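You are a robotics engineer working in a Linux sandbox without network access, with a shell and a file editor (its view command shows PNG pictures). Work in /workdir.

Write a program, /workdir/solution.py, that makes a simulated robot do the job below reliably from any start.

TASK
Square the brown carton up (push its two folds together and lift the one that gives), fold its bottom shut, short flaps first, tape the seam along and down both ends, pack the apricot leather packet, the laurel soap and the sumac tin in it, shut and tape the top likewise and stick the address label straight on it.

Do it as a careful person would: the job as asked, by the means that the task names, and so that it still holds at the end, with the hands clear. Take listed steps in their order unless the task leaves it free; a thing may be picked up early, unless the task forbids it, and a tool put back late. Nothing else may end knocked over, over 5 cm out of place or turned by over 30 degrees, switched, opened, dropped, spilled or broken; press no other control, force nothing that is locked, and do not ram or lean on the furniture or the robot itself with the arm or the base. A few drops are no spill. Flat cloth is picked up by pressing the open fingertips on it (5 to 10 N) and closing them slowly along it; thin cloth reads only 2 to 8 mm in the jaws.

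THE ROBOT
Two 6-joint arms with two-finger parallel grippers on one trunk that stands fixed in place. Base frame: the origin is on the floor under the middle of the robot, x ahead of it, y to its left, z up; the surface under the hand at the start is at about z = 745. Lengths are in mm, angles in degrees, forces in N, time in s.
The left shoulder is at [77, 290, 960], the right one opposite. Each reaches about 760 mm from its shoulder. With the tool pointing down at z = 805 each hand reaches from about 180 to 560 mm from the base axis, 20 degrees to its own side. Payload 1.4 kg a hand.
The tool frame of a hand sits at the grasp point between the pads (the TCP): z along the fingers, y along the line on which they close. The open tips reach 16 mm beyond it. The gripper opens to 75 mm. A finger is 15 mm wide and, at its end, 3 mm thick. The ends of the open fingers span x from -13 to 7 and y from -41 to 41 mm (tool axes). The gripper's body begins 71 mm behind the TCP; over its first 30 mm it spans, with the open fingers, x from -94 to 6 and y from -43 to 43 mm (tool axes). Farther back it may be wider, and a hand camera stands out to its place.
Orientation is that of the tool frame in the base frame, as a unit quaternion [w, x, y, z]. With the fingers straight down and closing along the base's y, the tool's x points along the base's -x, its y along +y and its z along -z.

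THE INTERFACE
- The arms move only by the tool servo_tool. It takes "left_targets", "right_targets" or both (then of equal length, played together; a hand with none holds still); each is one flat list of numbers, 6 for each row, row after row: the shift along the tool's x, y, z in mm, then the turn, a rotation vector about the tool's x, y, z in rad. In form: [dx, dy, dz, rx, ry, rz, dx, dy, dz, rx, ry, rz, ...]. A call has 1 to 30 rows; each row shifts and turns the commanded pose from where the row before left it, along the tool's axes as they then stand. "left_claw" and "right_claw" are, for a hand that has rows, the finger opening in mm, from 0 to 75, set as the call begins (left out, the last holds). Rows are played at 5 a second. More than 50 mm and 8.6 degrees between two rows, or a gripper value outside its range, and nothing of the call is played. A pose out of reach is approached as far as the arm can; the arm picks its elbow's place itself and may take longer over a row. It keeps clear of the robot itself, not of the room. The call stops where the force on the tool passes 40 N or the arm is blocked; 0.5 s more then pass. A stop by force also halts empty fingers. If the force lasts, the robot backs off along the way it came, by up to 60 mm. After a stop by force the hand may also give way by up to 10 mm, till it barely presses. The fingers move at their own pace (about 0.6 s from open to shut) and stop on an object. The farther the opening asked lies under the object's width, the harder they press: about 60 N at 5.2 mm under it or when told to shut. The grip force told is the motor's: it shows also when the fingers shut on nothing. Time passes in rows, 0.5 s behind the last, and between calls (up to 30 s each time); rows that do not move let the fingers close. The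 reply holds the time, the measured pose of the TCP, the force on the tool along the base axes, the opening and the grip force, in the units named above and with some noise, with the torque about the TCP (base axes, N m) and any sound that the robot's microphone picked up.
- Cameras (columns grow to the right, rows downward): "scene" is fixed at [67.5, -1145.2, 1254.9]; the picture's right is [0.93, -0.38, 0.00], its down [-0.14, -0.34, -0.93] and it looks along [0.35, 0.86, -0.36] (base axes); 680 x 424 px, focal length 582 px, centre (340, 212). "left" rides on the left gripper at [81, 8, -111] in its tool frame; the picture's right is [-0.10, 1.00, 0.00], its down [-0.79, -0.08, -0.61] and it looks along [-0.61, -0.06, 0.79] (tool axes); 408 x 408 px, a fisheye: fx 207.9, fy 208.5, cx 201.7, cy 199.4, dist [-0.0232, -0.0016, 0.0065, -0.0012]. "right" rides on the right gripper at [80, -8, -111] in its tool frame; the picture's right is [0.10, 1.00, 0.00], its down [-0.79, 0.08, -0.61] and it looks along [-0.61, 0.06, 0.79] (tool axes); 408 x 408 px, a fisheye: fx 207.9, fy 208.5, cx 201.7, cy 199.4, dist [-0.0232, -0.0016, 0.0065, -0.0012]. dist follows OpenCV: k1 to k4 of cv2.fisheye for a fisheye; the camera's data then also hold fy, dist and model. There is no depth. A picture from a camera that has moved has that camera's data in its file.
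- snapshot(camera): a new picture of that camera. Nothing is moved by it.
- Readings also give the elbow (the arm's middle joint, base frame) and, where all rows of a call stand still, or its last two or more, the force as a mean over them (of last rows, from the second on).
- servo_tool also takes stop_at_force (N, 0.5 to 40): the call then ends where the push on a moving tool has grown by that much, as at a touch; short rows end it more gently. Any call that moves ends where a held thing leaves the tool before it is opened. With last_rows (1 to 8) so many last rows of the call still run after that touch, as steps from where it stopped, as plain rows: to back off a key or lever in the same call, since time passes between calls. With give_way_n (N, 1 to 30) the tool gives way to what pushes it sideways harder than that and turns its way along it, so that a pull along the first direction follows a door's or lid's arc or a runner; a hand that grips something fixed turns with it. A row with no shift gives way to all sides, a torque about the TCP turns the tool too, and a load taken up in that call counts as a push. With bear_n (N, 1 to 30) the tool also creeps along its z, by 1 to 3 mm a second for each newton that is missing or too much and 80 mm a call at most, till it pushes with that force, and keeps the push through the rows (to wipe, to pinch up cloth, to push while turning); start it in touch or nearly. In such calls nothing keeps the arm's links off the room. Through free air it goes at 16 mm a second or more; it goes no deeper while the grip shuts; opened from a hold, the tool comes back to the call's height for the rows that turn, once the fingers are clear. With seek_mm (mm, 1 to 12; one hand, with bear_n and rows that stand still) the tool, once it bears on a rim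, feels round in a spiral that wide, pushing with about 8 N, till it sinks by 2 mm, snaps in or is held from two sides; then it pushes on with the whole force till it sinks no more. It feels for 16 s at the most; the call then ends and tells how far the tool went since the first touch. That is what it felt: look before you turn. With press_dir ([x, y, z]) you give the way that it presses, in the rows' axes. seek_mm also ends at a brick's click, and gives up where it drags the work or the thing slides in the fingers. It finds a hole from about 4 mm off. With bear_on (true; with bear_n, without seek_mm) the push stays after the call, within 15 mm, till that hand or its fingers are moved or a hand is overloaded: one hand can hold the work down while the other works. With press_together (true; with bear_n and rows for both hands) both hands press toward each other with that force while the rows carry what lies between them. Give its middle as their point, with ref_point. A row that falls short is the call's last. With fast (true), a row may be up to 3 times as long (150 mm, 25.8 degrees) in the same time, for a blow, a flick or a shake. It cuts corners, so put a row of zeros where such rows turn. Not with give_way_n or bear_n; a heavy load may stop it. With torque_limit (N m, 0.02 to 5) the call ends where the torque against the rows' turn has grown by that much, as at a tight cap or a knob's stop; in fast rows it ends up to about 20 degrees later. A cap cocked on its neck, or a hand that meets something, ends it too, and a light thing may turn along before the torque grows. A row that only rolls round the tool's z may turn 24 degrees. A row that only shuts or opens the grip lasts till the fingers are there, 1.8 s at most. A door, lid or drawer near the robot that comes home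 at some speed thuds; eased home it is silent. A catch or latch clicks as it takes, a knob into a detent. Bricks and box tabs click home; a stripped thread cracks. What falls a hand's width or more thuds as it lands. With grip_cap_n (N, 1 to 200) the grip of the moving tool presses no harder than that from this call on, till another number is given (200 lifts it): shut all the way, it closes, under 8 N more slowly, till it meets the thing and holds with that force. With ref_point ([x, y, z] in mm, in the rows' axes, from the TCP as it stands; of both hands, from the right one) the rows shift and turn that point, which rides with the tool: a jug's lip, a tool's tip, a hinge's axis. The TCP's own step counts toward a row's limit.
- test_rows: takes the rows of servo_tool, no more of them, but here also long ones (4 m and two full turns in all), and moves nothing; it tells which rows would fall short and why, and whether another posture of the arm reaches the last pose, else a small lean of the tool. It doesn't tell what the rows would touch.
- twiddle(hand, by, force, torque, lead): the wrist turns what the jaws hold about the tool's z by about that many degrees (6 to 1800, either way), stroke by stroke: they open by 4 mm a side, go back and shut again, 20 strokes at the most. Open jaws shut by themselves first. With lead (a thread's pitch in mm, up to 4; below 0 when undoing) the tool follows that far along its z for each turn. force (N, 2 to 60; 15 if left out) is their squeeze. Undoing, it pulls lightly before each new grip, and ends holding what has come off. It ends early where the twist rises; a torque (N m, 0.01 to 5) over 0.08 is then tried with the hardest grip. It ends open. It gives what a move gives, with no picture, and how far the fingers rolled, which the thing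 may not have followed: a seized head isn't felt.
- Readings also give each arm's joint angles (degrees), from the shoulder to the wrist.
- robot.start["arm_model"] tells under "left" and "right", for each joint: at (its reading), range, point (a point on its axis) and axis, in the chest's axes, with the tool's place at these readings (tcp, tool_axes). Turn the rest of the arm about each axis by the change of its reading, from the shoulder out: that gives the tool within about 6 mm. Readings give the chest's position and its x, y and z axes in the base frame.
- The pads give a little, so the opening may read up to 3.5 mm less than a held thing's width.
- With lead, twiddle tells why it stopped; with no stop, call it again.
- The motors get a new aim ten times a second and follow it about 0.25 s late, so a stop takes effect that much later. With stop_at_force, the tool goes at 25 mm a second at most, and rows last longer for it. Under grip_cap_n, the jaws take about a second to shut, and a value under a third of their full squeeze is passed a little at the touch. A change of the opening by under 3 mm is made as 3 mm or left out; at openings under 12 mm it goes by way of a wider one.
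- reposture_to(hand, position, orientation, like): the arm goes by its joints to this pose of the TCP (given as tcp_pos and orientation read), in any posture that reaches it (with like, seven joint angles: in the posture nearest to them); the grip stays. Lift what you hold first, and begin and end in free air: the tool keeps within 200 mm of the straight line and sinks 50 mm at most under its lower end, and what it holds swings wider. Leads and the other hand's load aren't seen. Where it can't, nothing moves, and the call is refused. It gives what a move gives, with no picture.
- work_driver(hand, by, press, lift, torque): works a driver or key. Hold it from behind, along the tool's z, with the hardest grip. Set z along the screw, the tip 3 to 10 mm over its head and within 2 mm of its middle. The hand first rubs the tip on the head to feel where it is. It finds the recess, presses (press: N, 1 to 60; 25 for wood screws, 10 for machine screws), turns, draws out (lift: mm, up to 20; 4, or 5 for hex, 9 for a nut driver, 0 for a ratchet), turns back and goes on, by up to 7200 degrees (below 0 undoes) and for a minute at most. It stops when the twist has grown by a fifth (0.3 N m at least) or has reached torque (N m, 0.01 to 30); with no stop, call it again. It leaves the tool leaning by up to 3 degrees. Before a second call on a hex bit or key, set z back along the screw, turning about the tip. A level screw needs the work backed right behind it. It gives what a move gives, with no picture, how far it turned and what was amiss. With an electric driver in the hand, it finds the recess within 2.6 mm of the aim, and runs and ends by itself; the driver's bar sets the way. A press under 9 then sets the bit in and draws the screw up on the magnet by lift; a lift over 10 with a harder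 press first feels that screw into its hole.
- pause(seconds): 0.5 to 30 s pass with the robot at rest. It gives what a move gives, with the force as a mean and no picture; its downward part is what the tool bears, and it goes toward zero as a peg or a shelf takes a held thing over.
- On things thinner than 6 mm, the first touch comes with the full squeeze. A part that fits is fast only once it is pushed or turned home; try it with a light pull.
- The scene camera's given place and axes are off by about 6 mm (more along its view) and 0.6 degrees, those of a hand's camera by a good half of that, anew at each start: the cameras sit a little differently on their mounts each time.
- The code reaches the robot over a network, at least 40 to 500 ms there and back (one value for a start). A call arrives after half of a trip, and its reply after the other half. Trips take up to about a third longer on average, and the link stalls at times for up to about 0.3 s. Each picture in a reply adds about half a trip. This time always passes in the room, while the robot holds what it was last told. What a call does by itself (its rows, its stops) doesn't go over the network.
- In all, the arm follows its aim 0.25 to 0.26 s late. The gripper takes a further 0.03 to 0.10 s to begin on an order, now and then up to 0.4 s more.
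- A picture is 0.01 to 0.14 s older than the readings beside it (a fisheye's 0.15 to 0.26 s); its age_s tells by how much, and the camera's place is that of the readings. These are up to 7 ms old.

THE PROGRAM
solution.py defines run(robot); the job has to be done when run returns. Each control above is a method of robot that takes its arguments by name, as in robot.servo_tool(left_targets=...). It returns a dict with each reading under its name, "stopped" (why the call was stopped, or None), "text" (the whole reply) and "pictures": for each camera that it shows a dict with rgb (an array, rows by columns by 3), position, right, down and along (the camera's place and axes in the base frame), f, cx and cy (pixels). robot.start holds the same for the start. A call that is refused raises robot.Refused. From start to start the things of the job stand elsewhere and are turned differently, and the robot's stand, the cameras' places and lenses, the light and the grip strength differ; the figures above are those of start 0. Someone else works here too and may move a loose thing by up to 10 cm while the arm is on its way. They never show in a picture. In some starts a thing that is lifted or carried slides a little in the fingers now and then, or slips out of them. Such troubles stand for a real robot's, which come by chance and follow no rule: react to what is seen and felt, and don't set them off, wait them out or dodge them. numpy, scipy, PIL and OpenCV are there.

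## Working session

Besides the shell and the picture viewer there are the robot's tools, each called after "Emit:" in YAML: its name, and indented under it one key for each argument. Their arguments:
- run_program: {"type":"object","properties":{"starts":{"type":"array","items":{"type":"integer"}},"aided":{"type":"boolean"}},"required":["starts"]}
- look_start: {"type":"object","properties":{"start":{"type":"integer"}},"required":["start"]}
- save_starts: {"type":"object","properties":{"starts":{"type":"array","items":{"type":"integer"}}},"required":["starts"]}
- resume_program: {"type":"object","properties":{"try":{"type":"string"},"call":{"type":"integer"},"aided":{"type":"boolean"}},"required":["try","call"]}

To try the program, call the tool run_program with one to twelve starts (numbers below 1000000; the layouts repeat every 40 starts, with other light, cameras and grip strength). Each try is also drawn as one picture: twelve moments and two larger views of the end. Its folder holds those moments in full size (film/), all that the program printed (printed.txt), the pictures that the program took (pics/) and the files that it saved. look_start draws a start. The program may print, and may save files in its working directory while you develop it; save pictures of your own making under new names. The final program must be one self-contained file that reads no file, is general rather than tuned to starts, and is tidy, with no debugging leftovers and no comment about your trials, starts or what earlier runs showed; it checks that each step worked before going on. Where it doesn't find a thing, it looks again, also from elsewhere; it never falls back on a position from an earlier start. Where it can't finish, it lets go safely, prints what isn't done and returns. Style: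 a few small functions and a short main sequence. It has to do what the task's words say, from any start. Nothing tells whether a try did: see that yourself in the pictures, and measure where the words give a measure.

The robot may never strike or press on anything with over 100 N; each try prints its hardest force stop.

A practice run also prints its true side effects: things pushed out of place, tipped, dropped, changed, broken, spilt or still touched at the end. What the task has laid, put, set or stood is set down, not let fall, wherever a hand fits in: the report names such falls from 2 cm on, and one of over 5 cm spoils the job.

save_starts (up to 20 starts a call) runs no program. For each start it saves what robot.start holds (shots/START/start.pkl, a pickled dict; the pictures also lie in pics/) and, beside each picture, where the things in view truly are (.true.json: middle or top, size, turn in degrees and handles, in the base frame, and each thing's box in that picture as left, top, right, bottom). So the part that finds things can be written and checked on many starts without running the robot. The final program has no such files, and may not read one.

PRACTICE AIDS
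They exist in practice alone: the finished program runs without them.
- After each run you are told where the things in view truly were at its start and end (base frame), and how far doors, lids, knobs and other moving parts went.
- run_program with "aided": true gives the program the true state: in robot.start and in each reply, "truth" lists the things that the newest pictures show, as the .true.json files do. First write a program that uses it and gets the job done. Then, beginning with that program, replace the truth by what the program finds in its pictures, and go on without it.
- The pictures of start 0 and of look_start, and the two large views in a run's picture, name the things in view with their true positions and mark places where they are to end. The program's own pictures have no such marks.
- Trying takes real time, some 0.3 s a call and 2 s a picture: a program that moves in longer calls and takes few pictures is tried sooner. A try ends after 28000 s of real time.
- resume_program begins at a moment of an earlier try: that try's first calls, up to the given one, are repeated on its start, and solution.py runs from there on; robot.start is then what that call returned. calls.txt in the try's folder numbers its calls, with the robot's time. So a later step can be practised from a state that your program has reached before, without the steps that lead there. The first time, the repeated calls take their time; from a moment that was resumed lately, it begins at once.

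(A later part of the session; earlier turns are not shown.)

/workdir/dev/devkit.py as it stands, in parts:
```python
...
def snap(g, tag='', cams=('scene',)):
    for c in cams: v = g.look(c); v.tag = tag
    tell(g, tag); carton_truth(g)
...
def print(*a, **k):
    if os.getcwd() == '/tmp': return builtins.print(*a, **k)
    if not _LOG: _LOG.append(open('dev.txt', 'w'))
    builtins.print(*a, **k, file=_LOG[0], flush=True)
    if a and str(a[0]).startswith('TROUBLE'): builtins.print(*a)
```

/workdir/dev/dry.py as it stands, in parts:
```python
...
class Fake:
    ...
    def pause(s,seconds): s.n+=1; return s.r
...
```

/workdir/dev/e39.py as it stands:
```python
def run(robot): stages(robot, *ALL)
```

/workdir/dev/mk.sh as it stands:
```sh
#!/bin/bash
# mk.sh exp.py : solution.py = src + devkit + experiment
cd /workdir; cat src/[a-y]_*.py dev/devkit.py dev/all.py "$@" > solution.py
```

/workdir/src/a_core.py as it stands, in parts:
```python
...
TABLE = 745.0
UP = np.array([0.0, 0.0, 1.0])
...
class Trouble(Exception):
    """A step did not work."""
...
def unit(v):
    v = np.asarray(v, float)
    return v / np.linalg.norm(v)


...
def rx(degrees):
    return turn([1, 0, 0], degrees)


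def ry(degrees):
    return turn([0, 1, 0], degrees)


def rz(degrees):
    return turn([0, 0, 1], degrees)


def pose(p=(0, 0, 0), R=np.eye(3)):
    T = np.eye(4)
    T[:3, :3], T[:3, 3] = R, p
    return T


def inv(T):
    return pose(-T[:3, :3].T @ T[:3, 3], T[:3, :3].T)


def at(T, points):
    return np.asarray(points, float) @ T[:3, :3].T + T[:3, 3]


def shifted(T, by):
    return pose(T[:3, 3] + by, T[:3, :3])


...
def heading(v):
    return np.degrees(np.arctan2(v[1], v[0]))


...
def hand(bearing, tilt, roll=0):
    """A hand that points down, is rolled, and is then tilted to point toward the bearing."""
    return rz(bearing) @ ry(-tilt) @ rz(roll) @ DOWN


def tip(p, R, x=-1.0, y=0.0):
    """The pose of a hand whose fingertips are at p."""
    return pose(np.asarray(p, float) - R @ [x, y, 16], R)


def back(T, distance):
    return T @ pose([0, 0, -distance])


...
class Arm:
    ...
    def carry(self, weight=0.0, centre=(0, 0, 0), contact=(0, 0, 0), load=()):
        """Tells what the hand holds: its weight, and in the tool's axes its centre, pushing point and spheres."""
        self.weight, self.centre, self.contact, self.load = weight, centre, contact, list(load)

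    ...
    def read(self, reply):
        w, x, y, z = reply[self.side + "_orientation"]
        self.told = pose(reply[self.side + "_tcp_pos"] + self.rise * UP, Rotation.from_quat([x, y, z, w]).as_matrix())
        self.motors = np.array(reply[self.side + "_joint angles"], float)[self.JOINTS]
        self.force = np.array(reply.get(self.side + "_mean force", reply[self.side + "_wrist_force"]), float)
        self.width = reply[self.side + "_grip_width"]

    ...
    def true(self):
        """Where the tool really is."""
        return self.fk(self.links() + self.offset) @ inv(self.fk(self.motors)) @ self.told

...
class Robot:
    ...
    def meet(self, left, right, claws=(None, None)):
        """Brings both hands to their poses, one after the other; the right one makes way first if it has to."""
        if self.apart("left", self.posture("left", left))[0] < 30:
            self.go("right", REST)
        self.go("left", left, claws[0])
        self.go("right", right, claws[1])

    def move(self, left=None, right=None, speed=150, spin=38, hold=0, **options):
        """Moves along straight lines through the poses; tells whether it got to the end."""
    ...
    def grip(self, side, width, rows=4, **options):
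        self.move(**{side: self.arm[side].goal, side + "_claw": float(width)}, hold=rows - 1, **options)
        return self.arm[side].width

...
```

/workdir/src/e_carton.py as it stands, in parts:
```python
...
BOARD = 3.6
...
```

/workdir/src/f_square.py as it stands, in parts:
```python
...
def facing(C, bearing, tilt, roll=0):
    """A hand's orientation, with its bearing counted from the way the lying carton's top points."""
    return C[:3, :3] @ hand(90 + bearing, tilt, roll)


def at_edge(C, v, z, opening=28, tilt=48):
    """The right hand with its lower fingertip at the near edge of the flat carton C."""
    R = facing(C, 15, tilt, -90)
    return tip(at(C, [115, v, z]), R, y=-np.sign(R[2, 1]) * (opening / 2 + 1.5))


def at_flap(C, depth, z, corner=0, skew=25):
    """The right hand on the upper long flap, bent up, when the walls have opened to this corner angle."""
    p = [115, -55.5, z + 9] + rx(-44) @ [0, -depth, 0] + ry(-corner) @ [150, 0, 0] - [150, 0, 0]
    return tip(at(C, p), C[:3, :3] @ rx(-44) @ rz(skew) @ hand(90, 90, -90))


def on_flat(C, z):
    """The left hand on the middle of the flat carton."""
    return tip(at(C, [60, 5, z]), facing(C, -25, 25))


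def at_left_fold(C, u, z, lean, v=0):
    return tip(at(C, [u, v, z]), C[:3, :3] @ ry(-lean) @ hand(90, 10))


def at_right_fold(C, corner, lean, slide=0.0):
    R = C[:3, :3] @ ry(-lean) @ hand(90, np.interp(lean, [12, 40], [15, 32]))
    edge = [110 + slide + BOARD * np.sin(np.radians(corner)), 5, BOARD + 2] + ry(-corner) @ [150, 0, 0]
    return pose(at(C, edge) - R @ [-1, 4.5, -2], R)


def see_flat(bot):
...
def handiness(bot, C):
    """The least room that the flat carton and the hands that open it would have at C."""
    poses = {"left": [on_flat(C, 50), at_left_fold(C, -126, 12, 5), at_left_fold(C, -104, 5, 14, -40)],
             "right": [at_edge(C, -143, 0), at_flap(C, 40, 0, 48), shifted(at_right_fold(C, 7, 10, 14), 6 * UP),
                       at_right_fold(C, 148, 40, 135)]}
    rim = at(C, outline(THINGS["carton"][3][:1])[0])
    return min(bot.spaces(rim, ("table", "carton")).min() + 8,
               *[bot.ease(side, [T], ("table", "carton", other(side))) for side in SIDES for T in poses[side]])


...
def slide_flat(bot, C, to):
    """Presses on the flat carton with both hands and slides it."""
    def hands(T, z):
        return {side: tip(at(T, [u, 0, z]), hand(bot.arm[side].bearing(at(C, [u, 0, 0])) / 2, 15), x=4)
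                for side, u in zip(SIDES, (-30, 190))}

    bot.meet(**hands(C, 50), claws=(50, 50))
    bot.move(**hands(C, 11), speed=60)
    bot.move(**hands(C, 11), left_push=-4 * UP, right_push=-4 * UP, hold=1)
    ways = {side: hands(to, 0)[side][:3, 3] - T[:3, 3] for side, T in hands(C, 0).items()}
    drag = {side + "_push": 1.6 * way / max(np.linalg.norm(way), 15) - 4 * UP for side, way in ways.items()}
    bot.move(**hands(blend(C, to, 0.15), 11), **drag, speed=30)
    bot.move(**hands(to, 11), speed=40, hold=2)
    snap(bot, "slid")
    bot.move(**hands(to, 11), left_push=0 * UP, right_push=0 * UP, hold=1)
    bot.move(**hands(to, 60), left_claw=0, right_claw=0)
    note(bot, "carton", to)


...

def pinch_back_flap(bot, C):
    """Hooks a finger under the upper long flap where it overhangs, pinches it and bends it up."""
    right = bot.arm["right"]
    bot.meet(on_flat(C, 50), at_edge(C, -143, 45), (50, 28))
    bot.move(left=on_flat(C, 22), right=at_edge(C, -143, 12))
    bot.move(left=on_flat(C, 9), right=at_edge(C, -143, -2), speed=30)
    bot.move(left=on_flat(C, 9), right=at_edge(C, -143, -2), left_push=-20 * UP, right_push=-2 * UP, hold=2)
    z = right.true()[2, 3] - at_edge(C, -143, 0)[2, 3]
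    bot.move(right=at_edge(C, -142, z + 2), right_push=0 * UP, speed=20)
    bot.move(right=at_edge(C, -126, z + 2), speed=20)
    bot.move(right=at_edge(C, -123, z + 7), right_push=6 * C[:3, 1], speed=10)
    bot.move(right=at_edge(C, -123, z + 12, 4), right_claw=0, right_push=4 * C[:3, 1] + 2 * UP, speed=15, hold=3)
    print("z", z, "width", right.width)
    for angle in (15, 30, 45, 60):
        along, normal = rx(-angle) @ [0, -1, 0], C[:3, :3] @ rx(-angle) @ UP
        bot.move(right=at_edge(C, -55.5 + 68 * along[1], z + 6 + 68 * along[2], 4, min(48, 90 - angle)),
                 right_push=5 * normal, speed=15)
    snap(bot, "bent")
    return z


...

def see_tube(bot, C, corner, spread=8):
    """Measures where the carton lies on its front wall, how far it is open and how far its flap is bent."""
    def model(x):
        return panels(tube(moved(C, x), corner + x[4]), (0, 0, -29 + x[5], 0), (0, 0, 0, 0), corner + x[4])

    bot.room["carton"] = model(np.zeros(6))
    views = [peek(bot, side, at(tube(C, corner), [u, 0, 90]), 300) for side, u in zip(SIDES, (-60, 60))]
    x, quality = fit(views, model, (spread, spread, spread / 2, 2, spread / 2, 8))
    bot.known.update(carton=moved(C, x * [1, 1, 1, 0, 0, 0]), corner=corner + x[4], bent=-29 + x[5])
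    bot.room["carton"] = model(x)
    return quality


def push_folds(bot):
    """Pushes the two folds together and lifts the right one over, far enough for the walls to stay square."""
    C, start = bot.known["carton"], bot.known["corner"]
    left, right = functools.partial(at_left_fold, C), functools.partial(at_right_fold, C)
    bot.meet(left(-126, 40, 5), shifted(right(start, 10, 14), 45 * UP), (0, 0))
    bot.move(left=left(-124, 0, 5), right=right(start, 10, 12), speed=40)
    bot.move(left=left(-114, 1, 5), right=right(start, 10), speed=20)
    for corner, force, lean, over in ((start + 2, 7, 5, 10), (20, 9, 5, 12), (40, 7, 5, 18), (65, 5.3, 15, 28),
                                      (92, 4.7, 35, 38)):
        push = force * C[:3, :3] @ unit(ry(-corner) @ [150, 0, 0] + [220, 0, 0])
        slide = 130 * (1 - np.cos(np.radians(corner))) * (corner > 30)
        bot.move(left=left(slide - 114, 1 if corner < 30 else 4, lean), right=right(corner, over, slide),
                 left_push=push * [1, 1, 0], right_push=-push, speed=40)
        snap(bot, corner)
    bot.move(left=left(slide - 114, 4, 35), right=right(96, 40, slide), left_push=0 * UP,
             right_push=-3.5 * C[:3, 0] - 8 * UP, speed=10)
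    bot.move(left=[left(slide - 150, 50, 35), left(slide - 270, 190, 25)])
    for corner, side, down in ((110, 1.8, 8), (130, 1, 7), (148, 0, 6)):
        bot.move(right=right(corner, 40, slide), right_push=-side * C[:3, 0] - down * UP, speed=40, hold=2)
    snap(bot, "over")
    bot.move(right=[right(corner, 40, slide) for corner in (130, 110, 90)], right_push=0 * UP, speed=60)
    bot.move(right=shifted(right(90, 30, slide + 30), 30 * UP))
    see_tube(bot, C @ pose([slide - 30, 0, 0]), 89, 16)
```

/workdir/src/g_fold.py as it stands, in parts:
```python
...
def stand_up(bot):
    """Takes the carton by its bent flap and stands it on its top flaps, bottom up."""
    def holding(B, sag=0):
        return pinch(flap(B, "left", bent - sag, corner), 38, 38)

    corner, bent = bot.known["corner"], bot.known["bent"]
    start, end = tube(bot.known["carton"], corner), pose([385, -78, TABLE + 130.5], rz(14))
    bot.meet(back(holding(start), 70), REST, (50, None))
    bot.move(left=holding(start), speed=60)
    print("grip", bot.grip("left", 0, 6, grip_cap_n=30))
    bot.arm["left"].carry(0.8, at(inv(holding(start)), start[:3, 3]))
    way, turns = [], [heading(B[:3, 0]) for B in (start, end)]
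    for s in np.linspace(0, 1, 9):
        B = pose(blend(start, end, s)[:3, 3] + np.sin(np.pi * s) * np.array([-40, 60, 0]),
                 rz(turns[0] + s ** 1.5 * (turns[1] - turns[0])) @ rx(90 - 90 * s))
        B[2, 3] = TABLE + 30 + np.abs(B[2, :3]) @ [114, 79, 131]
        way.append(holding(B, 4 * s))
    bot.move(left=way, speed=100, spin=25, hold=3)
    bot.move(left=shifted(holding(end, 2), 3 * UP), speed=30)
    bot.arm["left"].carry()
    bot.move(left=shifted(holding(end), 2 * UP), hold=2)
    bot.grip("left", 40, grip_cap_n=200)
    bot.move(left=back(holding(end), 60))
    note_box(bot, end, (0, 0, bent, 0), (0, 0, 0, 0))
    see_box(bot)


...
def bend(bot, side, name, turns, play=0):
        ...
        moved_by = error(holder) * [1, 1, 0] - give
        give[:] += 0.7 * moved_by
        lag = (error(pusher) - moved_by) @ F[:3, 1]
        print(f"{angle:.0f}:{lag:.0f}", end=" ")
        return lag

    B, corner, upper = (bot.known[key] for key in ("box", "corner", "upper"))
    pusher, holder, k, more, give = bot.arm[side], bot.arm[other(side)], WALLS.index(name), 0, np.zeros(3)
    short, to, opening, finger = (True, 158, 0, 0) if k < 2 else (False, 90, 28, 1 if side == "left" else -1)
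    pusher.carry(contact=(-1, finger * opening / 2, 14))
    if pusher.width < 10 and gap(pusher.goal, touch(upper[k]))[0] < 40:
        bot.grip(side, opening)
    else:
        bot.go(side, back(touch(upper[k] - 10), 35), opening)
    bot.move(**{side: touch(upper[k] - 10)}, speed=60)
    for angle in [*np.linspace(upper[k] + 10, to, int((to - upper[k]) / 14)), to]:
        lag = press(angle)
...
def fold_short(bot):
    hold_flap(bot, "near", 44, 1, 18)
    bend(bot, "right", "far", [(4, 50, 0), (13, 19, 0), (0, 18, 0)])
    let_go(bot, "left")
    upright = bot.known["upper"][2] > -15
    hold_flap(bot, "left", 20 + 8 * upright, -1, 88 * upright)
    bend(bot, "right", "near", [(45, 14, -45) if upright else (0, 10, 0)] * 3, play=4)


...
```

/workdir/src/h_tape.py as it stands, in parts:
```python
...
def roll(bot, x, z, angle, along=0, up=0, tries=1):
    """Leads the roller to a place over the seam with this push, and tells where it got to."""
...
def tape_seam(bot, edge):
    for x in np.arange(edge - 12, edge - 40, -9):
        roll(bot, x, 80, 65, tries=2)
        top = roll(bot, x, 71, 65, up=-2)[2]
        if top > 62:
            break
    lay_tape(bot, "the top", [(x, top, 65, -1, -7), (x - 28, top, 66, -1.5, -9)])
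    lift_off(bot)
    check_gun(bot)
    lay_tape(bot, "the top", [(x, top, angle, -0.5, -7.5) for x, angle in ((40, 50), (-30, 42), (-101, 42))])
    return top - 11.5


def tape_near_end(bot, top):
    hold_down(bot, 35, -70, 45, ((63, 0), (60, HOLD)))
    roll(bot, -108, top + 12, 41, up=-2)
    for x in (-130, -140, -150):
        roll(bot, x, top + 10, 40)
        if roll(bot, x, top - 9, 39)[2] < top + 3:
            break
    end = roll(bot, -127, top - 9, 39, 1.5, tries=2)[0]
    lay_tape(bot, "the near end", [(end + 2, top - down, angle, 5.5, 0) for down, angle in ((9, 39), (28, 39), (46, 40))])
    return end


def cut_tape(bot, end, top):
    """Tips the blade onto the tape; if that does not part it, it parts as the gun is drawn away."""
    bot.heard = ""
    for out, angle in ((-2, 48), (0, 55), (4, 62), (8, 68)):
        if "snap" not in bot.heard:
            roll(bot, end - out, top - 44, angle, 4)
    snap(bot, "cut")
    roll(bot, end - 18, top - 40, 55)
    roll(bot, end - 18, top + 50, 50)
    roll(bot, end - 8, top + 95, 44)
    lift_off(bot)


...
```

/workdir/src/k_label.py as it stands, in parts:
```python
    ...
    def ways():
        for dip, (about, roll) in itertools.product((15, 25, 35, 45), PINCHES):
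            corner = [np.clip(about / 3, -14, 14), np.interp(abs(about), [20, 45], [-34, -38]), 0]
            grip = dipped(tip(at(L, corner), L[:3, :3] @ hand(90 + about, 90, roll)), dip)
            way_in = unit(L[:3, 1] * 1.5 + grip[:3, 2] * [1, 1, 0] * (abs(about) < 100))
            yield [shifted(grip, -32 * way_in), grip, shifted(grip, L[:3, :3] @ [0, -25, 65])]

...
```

```bash
cd /workdir && sed -n '/ck\|checkpoint lay_out/,$p' runs/078_start31/dev.txt | cut -c1-220 | head -110; for s in 2 4 5 6 14 16 18 19 23 27; do echo "== $s"; grep -A3 "^[0-9]* lifted" runs/078_start$s/dev.txt | cut -c1-200 | tail -3; done
```

```text
checkpoint survey at call 36
36  l [367.  97. 944.] e[0. 0. 0.] a0 P[ 0.2  0.1 -0.3] w75 r [ 450. -154.  975.] e[0. 0. 0.] a0 P[0.1 0.4 0.8] w75
      soap[ 383 -315  766]y-93t0 B178 Bb0 Bt0 C[457 -12 747]y-97t0 Fb0 Ft0 L2 Lb0 Lt0 acket[342 209 760]y-15t0 aflet[ 754 -203  878]y-93t0 c tin[ 482 -325  763]y-97t0 label[379 342 825]y-15t0
      fit [39, 41] [ 2.6  2.7 -0.5  1.3] 0.5
flat [442.9  -3.3] -95.0 0.99 0.5
roomy [471.2  25.7] -84.0 14 now -71
50 slid l [465.  55. 769.] e[-3. -1. -3.] a1 P[ 0.9  1.7 -3. ] w50 r [ 486. -164.  772.] e[-5. -1. -0.] a1 P[ 1.6  0.7 -3.3] w50
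     e gun[ 430 -449  779]y-7t0
      fit [54, 56] [-1.   2.8 -0.3  0.2] 0.5
flat [460.2  20.4] -83.0 1.01 0.5
checkpoint lay_out at call 56
56  l [409.  80. 916.] e[-2.  3. -2.] a0 P[-0.1 -0.1  1.1] w0 r [ 429. -181.  918.] e[-1. -2. -1.] a0 P[-0.1  0.2  0.6] w0
     C[476  13 747]y-85t0
z -1.5251414174941829 width 5.7
73 bent l [469. -39. 770.] e[ 4. -2.  2.] a2 P[ -0.5   0.5 -19. ] w50 r [ 388. -106.  828.] e[ 8. -1.  4.] a6 P[ 5.3  2.9 -4.4] w4
     Bb-60 C[481  15 747]y-83t0 Rb-0
deep 2.6
84 lifted l [399. 125. 770.] e[-5.  2.  5.] a1 P[ 1.1 -1.1 -9.2] w0 r [372. -75. 888.] e[ -2. -14. -14.] a4 P[0.2 4.7 2.1] w3
     B148 Bb-43 C[476  12 755]y-85t5 L32
      fit [89, 91] [ 3.4  0.7  2.5 -2.4  3.5  2. ] 0.5
checkpoint crack_open at call 91
91  l [341.  26. 930.] e[-0.  0. -1.] a0 P[-0.2  0.2  1. ] w0 r [ 389. -125.  937.] e[ 0. -0.  1.] a0 P[-0.   0.  -0.6] w30
     B170 Bb-28 C[479  11 747]y-82t0 L10
98 12.500432578932791 l [441. 133. 761.] e[-1. -2. -0.] a0 P[ 0.9 -6.3  1.3] w0 r [ 510. -235.  781.] e[ 0.  2. -1.] a0 P[-1.1  6.6 -0.4] w0
     B168 C[479  12 747]y-82t0 L12
100 20 l [441. 133. 761.] e[-0. -2. -1.] a0 P[ 1.3 -8.4  1.1] w0 r [ 510. -230.  799.] e[ 0.  2. -2.] a1 P[-1.5  8.5 -0.4] w0
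     B161 C[480  11 747]y-82t0 L19
102 40 l [444. 109. 760.] e[-2.  4. -4.] a1 P[ 0.6 -7.   2.2] w0 r [ 508. -234.  842.] e[-3.  3. -5.] a1 P[-1.4  6.3 -0.2] w0
     B143 C[482 -14 747]y-83t0 L37
104 65 l [448.  69. 758.] e[-5.  6. -6.] a2 P[ 0.6 -5.2  1.9] w0 r [ 510. -228.  884.] e[ 1.  4. -2.] a1 P[-0.9  4.  -2.5] w0
     B118 C[487 -57 747]y-82t0 L62
  call 105 STOP stopped in row 7 (left hand): the force on the tool passed its limit at 40 N (the readings are from after the stop); the commanded pose is now the measured one
106 92 l [463.  36. 758.] e[0. 0. 0.] a0 P[0. 0. 0.] w0 r [ 511. -226.  906.] e[0. 0. 0.] a0 P[0. 0. 0.] w0
     B103 C[498 -95 750]y-84t1 L77 Rt-0
112 over l [438. 161. 945.] e[ 1. -0. -4.] a1 P[-0.3 -0.2 -1.7] w0 r [482. -99. 840.] e[-7.  2.  9.] a2 P[ 3.2 -0.5 -7.5] w0
     B45 C[496 -65 747]y-85t0 L135 R135
      fit [116, 118] [ 2.9 24.3 -2.  -2.9 -3.5  0.2] 0.49
checkpoint push_folds at call 118
118  l [353.  -7. 995.] e[ 1.  0. -2.] a1 P[-0.7  0.8  2.5] w0 r [ 359. -173.  996.] e[-2.  3. -1.] a3 P[ 0.4 -0.5 -2.7] w0
     B94 C[496 -67 747]y-84t0 L86 R86
grip 2.9
      fit [133, 135, 137, 139] [-5.  -1.8 -0.4 -0.1 -0.2 -1.6  4.4  2.  -1.4] 0.43
checkpoint stand_up at call 139
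139  l [ 321.   10. 1097.] e[ 0.  5. -7.] a1 P[-3.7  2.2  7.2] w40 r [ 295. -135. 1103.] e[ 0. -2. -1.] a3 P[ 2.7  3.8 -8.6] w0
     B95 Bb-29 C[ 402 -164  876]y12t90 L85 R85
8:-5 23:-11 38:1 53:13 68:6 83:4 98:19 98:17 98:17 98:2 113:-0 128:5 143:5 158:-1 158:-1 165 free l [436. -67. 879.] e[-4.  3. -4.] a1 P[-2.2  1.7  4. ] w3 r [414. -69. 984.] e[-3.  6.  4.] a3 P[ 0.9 -1.1 -1.3] w0
     B93 Bt1 C[ 399 -166  876]y11t90 L87 Lb4 R87 Rb121
14:6 30:1 46:5 62:2 78:1 94:-3 110:-1 126:-3 142:-6 158:-6 158:-6 191 free l [308. -92. 880.] e[ 3. -1. -1.] a1 P[-0.3 -1.8 -3. ] w3 r [330. -83. 984.] e[-3.  3.  5.] a3 P[ 0.8 -0.5 -3.2] w0
     Bb-27 Bt-0 C[ 404 -162  876]y12t90 Lb99 Rb86
9:0 25:1 41:-0 57:-2 74:-2 90:-1 90:-1 206 free l [381. -92. 937.] e[ 1.  4. -3.] a0 P[ 1.1 -3.2 -3.6] w3 r [ 373. -110. 1019.] e[-2.  2. -0.] a3 P[ 0.9  0.6 -3.9] w28
     Bt2 C[ 403 -158  877]y11t90 Fb53 Ft-1
-17:-14 -1:-15 14:-4 29:2 44:7 60:14 75:20 90:24 90:22 225 free l [ 373.  -44. 1018.] e[ 1.  1. -1.] a1 P[-0.8  0.8  0.7] w28 r [ 401. -159.  929.] e[ 2.  3. -0.] a2 P[-0.2  0.1 -2.7] w70
     Bb30 C[ 407 -160  876]y13t90 Ft1 Lb98 Rb88
      fit [229, 231, 233, 235] [ 0.7  3.   1.1 -1.1  3.  -5.2  3.  -1.3 -1.6] 0.4
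0.3970751389686567 [89.6 97.8 52.7 52.4] 88.38145157890479
checkpoint fold_bottom at call 235
235  l [ 316.    9. 1102.] e[-0.  5. -2.] a1 P[-3.2  2.1  5.9] w28 r [ 290. -136. 1105.] e[-0. -1.  0.] a3 P[ 2.9  3.7 -8.5] w70
     Bt-1
      fit [237, 239] [-4.5 -0.8 -1.   1.4] 0.58
gun [ 464.2 -434.4  746.4] -6.0 1.31 0.58
slid [ 0.6 -0.6]
slid [ 0.5 -0.7]
      fit [259] [ 0.9 -6.3 -6.5 -9. ] 0.62
260 [138   4  73] [130.7  10.5   3. ] [ 0.9 -0.2 -1.8]
261 [138   4  73] [139.6   3.3   5.5] [ 0.6 -0.4 -1.7]
262 [126   4  76] [109.6   3.6   0.8] [-0.5 -0.4 -1.6]
263 [126   4  76] [110.1   0.1   3.5] [-0.7 -0.5 -1.3]
264 [107.1   4.   76. ] [96.8  7.8 12. ] [-4.5 -0.8 -3. ]
265 [107.1   4.   76. ] [95.9  9.4 10.6] [-4.4 -1.5 -3. ]
266 [107.1  26.   72. ] [91.5 -2.5 24.9] [-4.2 -1.5 -1.7]
267 [107.1  26.   72. ] [91.4 -2.1 26.3] [-4.  -0.9 -2.6]
268 [107.1  46.   68. ] [85.  -2.1 42.8] [-3.4 -0.7 -2.4]
269 [107.1  46.   68. ] [85.  -1.8 45.4] [-3.4 -0.3 -3. ]
TROUBLE the roller has lost the far end ['tape_bottom', 'tape', 'tape_far_end', 'lay_tape']
270 trouble l [ 284. -131.  925.] e[-21. -34.  -9.] a11 P[  2.9   5.7 -14.4] w75 r [466. -73. 911.] e[-24.  14.  -3.] a6 P[-3.3 -0.8 -3. ] w22
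     B88 Bt0 C[ 376 -140  887]y15t81 Fb48 L92 Lb113 Rb89 c tin[ 483 -325  763]y-97t0 e gun[ 488  -85 1053]y22t95
== 2
     B143 Bb-31 C[461 -39 767]y-85t9 L37 Lb1 Lt-1 R37
      fit [89, 91] [ 3.1 -6.1  2.7 -0.3  5.9  1.1] 0.5
checkpoint crack_open at call 91
== 4
     B143 Bb-43 C[471   8 753]y-84t3 L37 R37
      fit [89, 91] [ 3.  -0.5  1.5 -0.7  6.5  1.3] 0.48
checkpoint crack_open at call 91
== 5
     B148 Bb-30 C[466 -30 772]y-81t11 Ft3 L32 Lt-1 R32
      fit [89, 91] [ 3.5 -2.1  3.6  1.   1.9  3.2] 0.5
checkpoint crack_open at call 91
== 6
     B139 Bb-43 C[432 -70 752]y-75t3 L41 R41
      fit [89, 91] [ 1.9 -3.1  2.8 -2.1  8.8  1.9] 0.45
checkpoint crack_open at call 91
== 14
     B139 Bb-43 C[465 -27 752]y-73t3 L41 R41
      fit [89, 91] [4.7 0.1 2.3 0.1 7.6 1.6] 0.43
checkpoint crack_open at call 91
== 16
     B158 Bb-28 C[448 -12 783]y-78t14 Ft2 L22 Lb1 Lt-1 R22
      fit [89, 91] [-2.3 -5.6  3.7  1.2 -4.   2.7] 0.47
checkpoint crack_open at call 91
== 18
     B162 Bb-27 C[443  35 787]y-76t15 Ft2 L18 R18
      fit [104, 106] [-2.4 -4.1  4.1 -0.2 -4.6  2.5] 0.46
checkpoint crack_open at call 106
== 19
     B152 Bb-27 C[422 -31 780]y-70t13 Ft2 L28 Lt-1 R28
      fit [89, 91] [-1.8 -6.7  3.2  3.3 -1.3  3.3] 0.44
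checkpoint crack_open at call 91
== 23
     B167 Bb-35 C[457  11 780]y-89t12 L13 Lt-1 R13
      fit [89, 91] [-2.4 -5.7  2.4 -0.6 -4.4  3.6] 0.47
checkpoint crack_open at call 91
== 27
     B137 Bb-43 L43 eeder[653 301 787]y-88t0
      fit [104, 106] [ 3.3 -2.8  2.9  0.1  7.5  2.3] 0.46
checkpoint crack_open at call 106
```

```bash
cd /workdir && cp -r src /tmp/src_ctx12 && python3 - <<'E'
import re
p='src/f_square.py'; s=open(p).read()
a=s.index('def at_edge'); b=s.index('def on_flat')
s=s[:a]+'''def at_edge(C, v, z, opening=28, tilt=48):
    """The right hand with its lower fingertip at the near edge of the flat carton C."""
    R = facing(C, np.clip(-70 - heading(C[:3, 0]), 0, 15), tilt, -90)
    return tip(at(C, [115, v, z]), R, y=-np.sign(R[2, 1]) * (opening / 2 + 1.5))


def at_flap(C, radius, corner, bent=-44):
    """The right hand on the upper long flap, when that is bent up and the walls have opened to the corner angle."""
    p = [-35, -55.5, 9] + rx(bent) @ [0, -radius, 0] + ry(-corner) @ [150, 0, 0]
    return tip(at(C, p), C[:3, :3] @ rx(-44) @ rz(25) @ hand(90, 90, -90))


'''+s[b:]
s=s.replace('''def at_right_fold(''','''def on_left_wall(C, corner, height):
    u, _, z = [-110, 0, BOARD] + ry(-corner) @ [15, 0, BOARD + height]
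    return at_left_fold(C, u, z, 14, -40)


def at_right_fold(''',1)
s=s.replace('''at_left_fold(C, -104, 5, 14, -40)],
             "right": [at_edge(C, -143, 0), at_flap(C, 40, 0, 48), shifted(at_right_fold(C, 7, 10, 14), 6 * UP),''','''on_left_wall(C, 2, 0)],
             "right": [at_edge(C, -148, 0), at_flap(C, 40, 48), at_right_fold(C, 13, 10, 14),''')
s=s.replace('''    bot.move(**hands(to, 11), speed=40, hold=2)
    snap(bot, "slid")
    bot.move(**hands(to, 11), left_push=0 * UP, right_push=0 * UP, hold=1)
    bot.move(**hands(to, 60), left_claw=0, right_claw=0)
''','''    beyond = shifted(to, 7 * unit(sum(ways.values())))
    bot.move(**hands(beyond, 11), speed=40, hold=2)
    bot.move(**hands(beyond, 11), left_push=0 * UP, right_push=0 * UP, hold=1)
    bot.move(**hands(beyond, 60), left_claw=0, right_claw=0)
''')
a=s.index('def pinch_back_flap'); b=s.index('def see_tube')
s=s[:a]+'''def hook_flap(bot):
    """Hooks a finger under the upper long flap where it overhangs, pinches it and bends it up; tells if it caught it."""
    def bent(angle, opening=4):
        _, v, height = rx(-angle) @ [0, -68, 0]
        return at_edge(C, v - 55.5, z + 6 + height, opening, min(48, 90 - angle))

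    C, right = bot.known["carton"], bot.arm["right"]
    bot.meet(on_flat(C, 50), at_edge(C, -143, 45), (50, 28))
    bot.move(left=on_flat(C, 22), right=at_edge(C, -143, 12))
    bot.move(left=on_flat(C, 9), right=at_edge(C, -143, -2), speed=30)
    bot.move(left=on_flat(C, 9), right=at_edge(C, -143, -2), left_push=-20 * UP, right_push=-2 * UP, hold=2)
    z = right.true()[2, 3] - at_edge(C, -143, 0)[2, 3]
    bot.move(right=[at_edge(C, -142, z + 2), at_edge(C, -126, z + 2)], right_push=0 * UP, speed=20)
    bot.move(right=at_edge(C, -123, z + 7), right_push=6 * C[:3, 1], speed=10)
    bot.move(right=at_edge(C, -123, z + 12, 4), right_claw=0, right_push=4 * C[:3, 1] + 2 * UP, speed=15, hold=3)
    print("z", z, "width", right.width)
    for angle in (15, 30, 45, 60):
        if 2 < right.width < 8.5:
            bot.move(right=bent(angle), right_push=5 * C[:3, :3] @ rx(-angle) @ UP, speed=15)
    caught = 2 < right.width < 8.5
    snap(bot, "bent")
    bot.move(right=bent(32 if caught else 3), right_push=0 * UP, speed=40)
    bot.grip("right", 20)
    bot.move(left=on_flat(C, 50), right=back(right.goal, 35), left_push=0 * UP, speed=60)
    return caught


def lift_wall(bot):
    """Lifts the upper wall by its bent flap while the left hand rides on the left wall, so that the folds give."""
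    C, start, bent = (bot.known[key] for key in ("carton", "corner", "bent"))
    bot.meet(on_left_wall(C, start, 35), at_flap(C, 98, start, bent), (0, 36))
    bot.move(left=on_left_wall(C, start, 0), right=at_flap(C, 58, start, bent), speed=40)
    bot.move(left=on_left_wall(C, start, -2), right=at_flap(C, 40, start), left_push=-8 * UP, speed=30)
    if bot.grip("right", 0, 5) > 1.5:
        for corner in (15, 30, 46):
            normal = C[:3, :3] @ ry(-corner) @ UP
            bot.move(left=on_left_wall(C, corner, -2), right=at_flap(C, 40, corner), left_push=-8 * normal,
                     right_push=3.5 * normal, speed=30)
        snap(bot, "lifted")
    bot.move(left=on_left_wall(C, 18, 0), right=at_flap(C, 40, 18), left_push=0 * UP, right_push=0 * UP, speed=40)
    bot.grip("right", 30)
    bot.move(left=on_left_wall(C, 18, 50), right=back(bot.arm["right"].goal, 50), speed=60)
    see_tube(bot, C, 10)


def crack_open(bot):
    """Opens the carton a little, since folds that lie dead flat do not give to a push."""
    for _ in range(4):
        if hook_flap(bot):
            break
        see_flat(bot)
    else:
        raise Trouble("the fingers do not get under the flap")
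    bot.known.update(corner=2, bent=-29)
    for _ in range(3):
        lift_wall(bot)
        if bot.known["corner"] > 7:
            return
    raise Trouble("the carton stays flat")


'''+s[b:]
a=s.index('def push_folds')
s=s[:a]+'''def push_folds(bot):
    """Pushes the two folds together and lifts the right one over, far enough for the walls to stay square."""
    C, start, arm = bot.known["carton"], bot.known["corner"], bot.arm["left"]
    left, right = functools.partial(at_left_fold, C), functools.partial(at_right_fold, C)
    bot.meet(left(-126, 40, 5), shifted(right(start, 10, 14), 45 * UP), (0, 0))
    arm.carry(contact=(-1, 0, 16))
    bot.move(left=left(-124, -4, 5), right=right(start, 10, 12), left_push=-UP, speed=40, hold=2)
    floor = at(inv(C) @ arm.true(), arm.contact)[2]
    print("floor", floor)
    bot.move(left=left(-114, floor, 5), right=right(start, 10), left_push=0 * UP, speed=20)
    for corner, force, z, lean, over, slide in ((start + 2, 7, 0, 5, 10, 0), (22, 9, 0, 5, 12, 0), (40, 7, 1, 5, 18, 0),
                                                (62, 5.3, 9, 12, 28, 0), (76, 5, 12, 24, 33, 65), (92, 4.7, 12, 35, 38, 135)):
        if corner > start:
            push = force * C[:3, :3] @ unit(ry(-corner) @ [150, 0, 0] + [220, 0, 0])
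            down = (z > 5) * force / np.tan(np.radians(corner))
            bot.move(left=left(slide - 113, floor + z, lean), right=right(corner, over, slide),
                     left_push=push * [1, 1, 0] - down * UP, right_push=-push, speed=40)
            snap(bot, corner)
    bot.move(left=left(slide - 113, floor + z, 35), right=right(96, 40, slide), left_push=0 * UP,
             right_push=-3.5 * C[:3, 0] - 8 * UP, speed=10)
    bot.move(left=[left(slide - 150, 50, 35), left(slide - 270, 190, 25)])
    arm.carry()
    for corner, side, down in ((110, 1.8, 8), (130, 1, 7), (148, 0, 6)):
        bot.move(right=right(corner, 40, slide), right_push=-side * C[:3, 0] - down * UP, speed=40, hold=2)
    bot.robot.pause(seconds=4)
    snap(bot, "over")
    bot.move(right=[right(corner, 40, slide) for corner in (130, 110, 90)], right_push=0 * UP, speed=60)
    bot.move(right=shifted(right(90, 30, slide + 30), 30 * UP))
    if see_tube(bot, C @ pose([slide - 20, 0, 0]), 89, 16) < 0.33 or abs(bot.known["corner"] - 90) > 9:
        raise Trouble("the carton is not square")
'''
open(p,'w').write(s)

p='src/g_fold.py'; s=open(p).read()
s=s.replace("pose([385, -78, TABLE + 130.5], rz(14))","pose([402, -62, TABLE + 130.5], rz(13))")
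s=s.replace("(True, 158, 0, 0) if k < 2","(True, 166 - 8 * k, 0, 0) if k < 2")
s=s.replace("[(4, 50, 0), (13, 19, 0), (0, 18, 0)]","[(4, 50, 0), (13, 19, 0), (0, 30, 0)]")
open(p,'w').write(s)
p='src/h_tape.py'; s=open(p).read()
s=s.replace("((40, 50), (-30, 42), (-101, 42))","((40, 52), (-30, 48), (-101, 47))")
s=s.replace("roll(bot, -108, top + 12, 41, up=-2)","roll(bot, -108, top + 12, 46, up=-2)")
s=s.replace("roll(bot, x, top + 10, 40)","roll(bot, x, top + 10, 45)").replace("roll(bot, x, top - 9, 39)","roll(bot, x, top - 9, 44)")
s=s.replace("roll(bot, -127, top - 9, 39,","roll(bot, -127, top - 9, 44,").replace("((9, 39), (28, 39), (46, 40))","((9, 44), (28, 43), (46, 43))")
s=s.replace("((-2, 48), (0, 55)","((-2, 49), (0, 55)")
open(p,'w').write(s)
E
cat dev/go.sh dev/dryall.sh dev/dry.py; dev/go.sh dev/e39.py 14 | tail -40
```

```text
#!/bin/bash
# go.sh exp.py start : build + dry run
cd /workdir; rm -f v/a.png; dev/mk.sh $1; python3 dev/dry.py ${2:-14} > /tmp/dry.txt 2>&1; grep -E "DRY|TROUBLE" /tmp/dry.txt | cut -c1-160 | head -${3:-14}; grep -A40 Traceback /tmp/dry.txt | grep -v '\^\^' | tail -9 | cut -c1-200; echo built
#!/bin/bash
# dryall.sh exp.py starts... : dry runs, worst line per (function, kind)
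cd /workdir; dev/mk.sh $1; shift
echo "$@" | tr ' ' '\n' | OMP_NUM_THREADS=1 OPENBLAS_NUM_THREADS=1 xargs -P2 -I{} sh -c 'python3 dev/dry.py {} > /tmp/dry_{}.txt 2>&1'
python3 - "$@" <<'P'
import sys,re
for st in sys.argv[1:]:
    t=open(f'/tmp/dry_{st}.txt').read(); W={}
    for m in re.finditer(r'DRY: (\w+) \d+ (room \w+ \w+|body \w+ \w+|table \w+ \w+|arms \S+|short \w+) (.*)',t):
        if re.match(r'room \w+ (packet|soap|tin|gun)',m[2]) and m[1] in ('pick','lift_gun','put_gun'): continue
        v=re.match(r'-?\d+',m[3]); k=m[1]+':'+m[2].replace('right','R').replace('left','L').replace('room ','').replace(' ','.')
        W[k]=min(W.get(k,99),int(v[0])) if v else ''
    tr=re.findall(r'TROUBLE.*',t)+(t.strip().split('\n')[-3:] if 'Traceback' in t else [])
    print(st,*[f'{k}{v}' for k,v in W.items()],*[x.replace("'","")[:170] for x in tr])
P
"""Dry run: kinematic stand-in for the robot, to catch unreachable poses."""
import traceback,sys,pickle,json,numpy as np,os
from scipy.spatial.transform import Rotation as Rot
ns={}; exec(compile(open('/workdir/solution.py').read(),'solution','exec'),ns)
ns['calibrate']=lambda a,v:9999
ST=int(sys.argv[1])%40
_aim=ns['Arm'].aim_for
def _dry_aim(s,row):
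    w,s.weight=s.weight,0; a=_aim(s,np.r_[row[:6],0,0,0,row[9:]]); s.weight=w; return a
ns['Arm'].aim_for=_dry_aim
def _truth():
    T={}
    for c in ('scene','left','right'):
        for t in json.load(open(f'/workdir/shots/{ST}/pics/000_{c}.true.json'))['things']: T[t['name']]=t
    P=lambda t,o=(0,0,0):ns['pose']([*t.get('centre',t.get('top'))[:2],745],ns['rz'](t['yaw']))@ns['pose'](o)
    return dict(carton=P(T['brown carton inside'],[0,50,0]),gun=P(T['red tape gun'],[23,7,0]) if 'red tape gun' in T else P(T['laurel soap'])@ns['pose']([0,0,0],ns['rz'](86))@ns['pose']([87,-120,0]),label=P(T['address label']),soap=P(T['laurel soap']),tin=P(T['sumac tin']),packet=P(T['apricot leather packet']))
TR=_truth(); BOT=[]
_init=ns['Robot'].__init__
def init(s,r): _init(s,r); BOT.append(s)
ns['Robot'].__init__=init
ns['find']=lambda views,name,**k:(BOT[-1].known.get(name,TR[name]),1.2,.6)
ns['fit']=lambda views,model,spread:(np.zeros(len(spread)),.6)
ns['learn_tint']=lambda *a:None
STAND={0:(676,-86,0),1:(632,190,12),5:(688,-118,12),8:(648,-38,-6),9:(712,118,-6),11:(700,-14,12),14:(692,-62,-12),18:(672,-194,6),21:(684,118,0),33:(652,-54,6),35:(732,274,6),37:(704,162,-6)}.get(ST,(max(TR['carton'][0,3]+170,655),TR['carton'][1,3]-75,0))
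ns['spot']=lambda *a,**k:(1,ns['pose']([*STAND[:2],745],ns['rz'](STAND[2])))
_sr=ns['survey_room']
def sr(bot,views):
    _sr(bot,views[:1]); bot.room['wall']=[ns['block'](ns['pose']([400,max(470,TR['label'][1,3]+120,TR['packet'][1,3]+60)+145,1000]),1600,200,1200)]
ns['survey_room']=sr
ns['handle_rim']=lambda v:np.array([[[150,100]],[[250,100]],[[250,250]],[[150,250]]],np.int32).repeat(6,0)
ns['check_gun']=lambda bot:(0,None)
ns['Robot'].heard=property(lambda s:'rip snap',lambda s,v:None)
class Fake:
    def __init__(s,st):
        s.start=pickle.load(open(f'/workdir/shots/{st%40}/start.pkl','rb')); s.r=dict(s.start); s.w=dict(left=75,right=75); s.n=0
        s.K={h:ns['Arm'](s.start,h) for h in ('left','right')}
        s.T={h:s.K[h].told for h in s.K}; s.q={h:s.K[h].zero.copy() for h in s.K}
    def balls(s,h):
        F,p,d=s.K[h].chain(s.q[h]); w=s.w[h]/2
        L=[('cam',(81,8 if h=='left' else -8,-111),23),('stalk',(35,0,-118),10),('cyl',(-44,0,-130),30),('cyl',(-44,0,-100),32),('j5',(-44,0,-166),33)]
        L+=[('body',(x,y,-72),24) for x in (-18,-45,-73) for y in (-21,21)]+[('fing',(-1,k*w,10),6) for k in (-1,1)]+[('fing',(-15,k*(w+4),-22),16) for k in (-1,1)]+[('fing',(-30,k*(w+8),-48),20) for k in (-1,1)]
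        B=[(n,ns['at'](F,c),r) for n,c,r in L]+[('j5m',p[4]+d[4]*10,36),('j4',p[3],38)]
        B+=[('fore',c,34) for c in np.linspace(p[2],p[3],6)]+[('upper',c,42) for c in np.linspace(p[1],p[2],6)]
        return B
    def servo_tool(s,**a):
        r=dict(s.r,pictures={},text=''); s.n+=1; said=set()
        def say(key,*t):
            fn=[fr.name for fr in traceback.extract_stack() if fr.filename=='solution' and fr.name not in ('send','play','move','go','meet','grip','settle','call','_spy_send','<genexpr>','swing')][-1]
            if key not in said: said.add(key); print('DRY:',fn,s.n,key,*t)
        for h in s.K: s.w[h]=a.get(h+'_claw',s.w[h]); r[h+"_grip_width"]=s.K[h].width=max(s.w[h],3)
        if a.get('grip_cap_n')==30 and sys._getframe(1) and any(fr.name=='pick' for fr in traceback.extract_stack()):
            for h in s.K:
                if h+'_claw' in a: s.w[h]=r[h+"_grip_width"]=s.K[h].width=48
        rows={h:np.reshape(a[h+'_targets'],(-1,6)) for h in s.K if h+'_targets' in a}
        for i in range(len(next(iter(rows.values())))):
            for h in rows:
                row=rows[h][i]
                assert np.linalg.norm(row[:3])<50 and np.linalg.norm(row[3:])<np.radians(8.6),row
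                s.T[h]=s.T[h]@ns['pose'](row[:3],Rot.from_rotvec(row[3:]).as_matrix())
                s.q[h],e=s.K[h].ik(s.T[h],s.q[h])
                if e>6: say('short '+h,s.T[h][:3,3],s.q[h],round(e))
            B={h:s.balls(h) for h in s.K}
            for h in rows:
                for n,c,rad in B[h]:
                    if n not in ('upper','fore') and np.hypot(max(c[0]-165,0),max(c[2]-885,0))<rad: say('body '+h+' '+n,c.round(),s.T[h][:3,3].round())
                    if n!='fing' and c[2]-rad<735: say('table '+h+' '+n,c.round())
            for h in rows:
                cen,rr=s.K[h].balls(s.q[h])
                for name in BOT[-1].room:
                    if name in ('table','trunk','carton','packet','soap','tin','gun') and (name in ('table','trunk','carton') or s.w[h]>45) or name in getattr(BOT[-1],'skip',()): continue
                    d=(BOT[-1].spaces(cen,[n for n in BOT[-1].room if n!=name])-rr).min()
                    if d<(-8 if name=='trays' else 0): say('room '+h+' '+name,round(d),s.T[h][:3,3].round())
            g=min((np.linalg.norm(c-c2)-r1-r2,n,n2) for n,c,r1 in B['left'] for n2,c2,r2 in B['right'])
            if g[0]<12: say('arms '+g[1]+'-'+g[2],round(g[0]),s.T['left'][:3,3].round(),s.T['right'][:3,3].round())
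        for h in s.K:
            x,y,z,w=Rot.from_matrix(s.T[h][:3,:3]).as_quat()
            r[h+'_tcp_pos']=s.T[h][:3,3].copy(); r[h+'_orientation']=[w,x,y,z]; r[h+'_joint angles']=np.insert(s.q[h],2,0)
        s.r=r; return r
    def snapshot(s,camera): s.n+=1; return dict(pictures={camera:s.start['pictures'][camera]},text='',stopped=None,truth=[])
    def pause(s,seconds): s.n+=1; return s.r
ns['KNOWN'].update({k:dict(centre=[478,-118,756],now=0) for k in ('brown carton back wall','brown carton left wall')})
for c in ('scene','left','right'):
    for t in json.load(open(f'/workdir/shots/{int(sys.argv[1])%40}/pics/000_{c}.true.json'))['things']: ns['KNOWN'][t['name']]=t
f=Fake(int(sys.argv[1]))
_r=ns['restore']
def restore(robot,path):
    g,st=_r(robot,path); BOT.append(g)
    for h,a in g.arm.items(): a.sent=a.order(a.row());f.T[h]=a.sent;f.q[h]=a.motors;f.w[h]=a.width;f.n=g.robot.n
    return g,st
ns['restore']=restore
os.chdir('/tmp'); ns['run'](f)
DRY: lift_gun 232 room right gun -21 [ 353. -512.  768.]
DRY: lift_gun 527 room right gun -21 [ 353. -512.  768.]
built
```

```bash
cd /workdir; dev/dryall.sh dev/e39.py 0 2 3 7 12 13 15 18 23 31
```

```text
0
2 lift_gun:body.R.cam put_gun:body.R.cam lay_on_end:body.R.cam
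3
7
12
13
15
18
23
31 TROUBLE the left hand finds no free way to [380. 368. 998.] [stick_label, hand_over, go, route]
```

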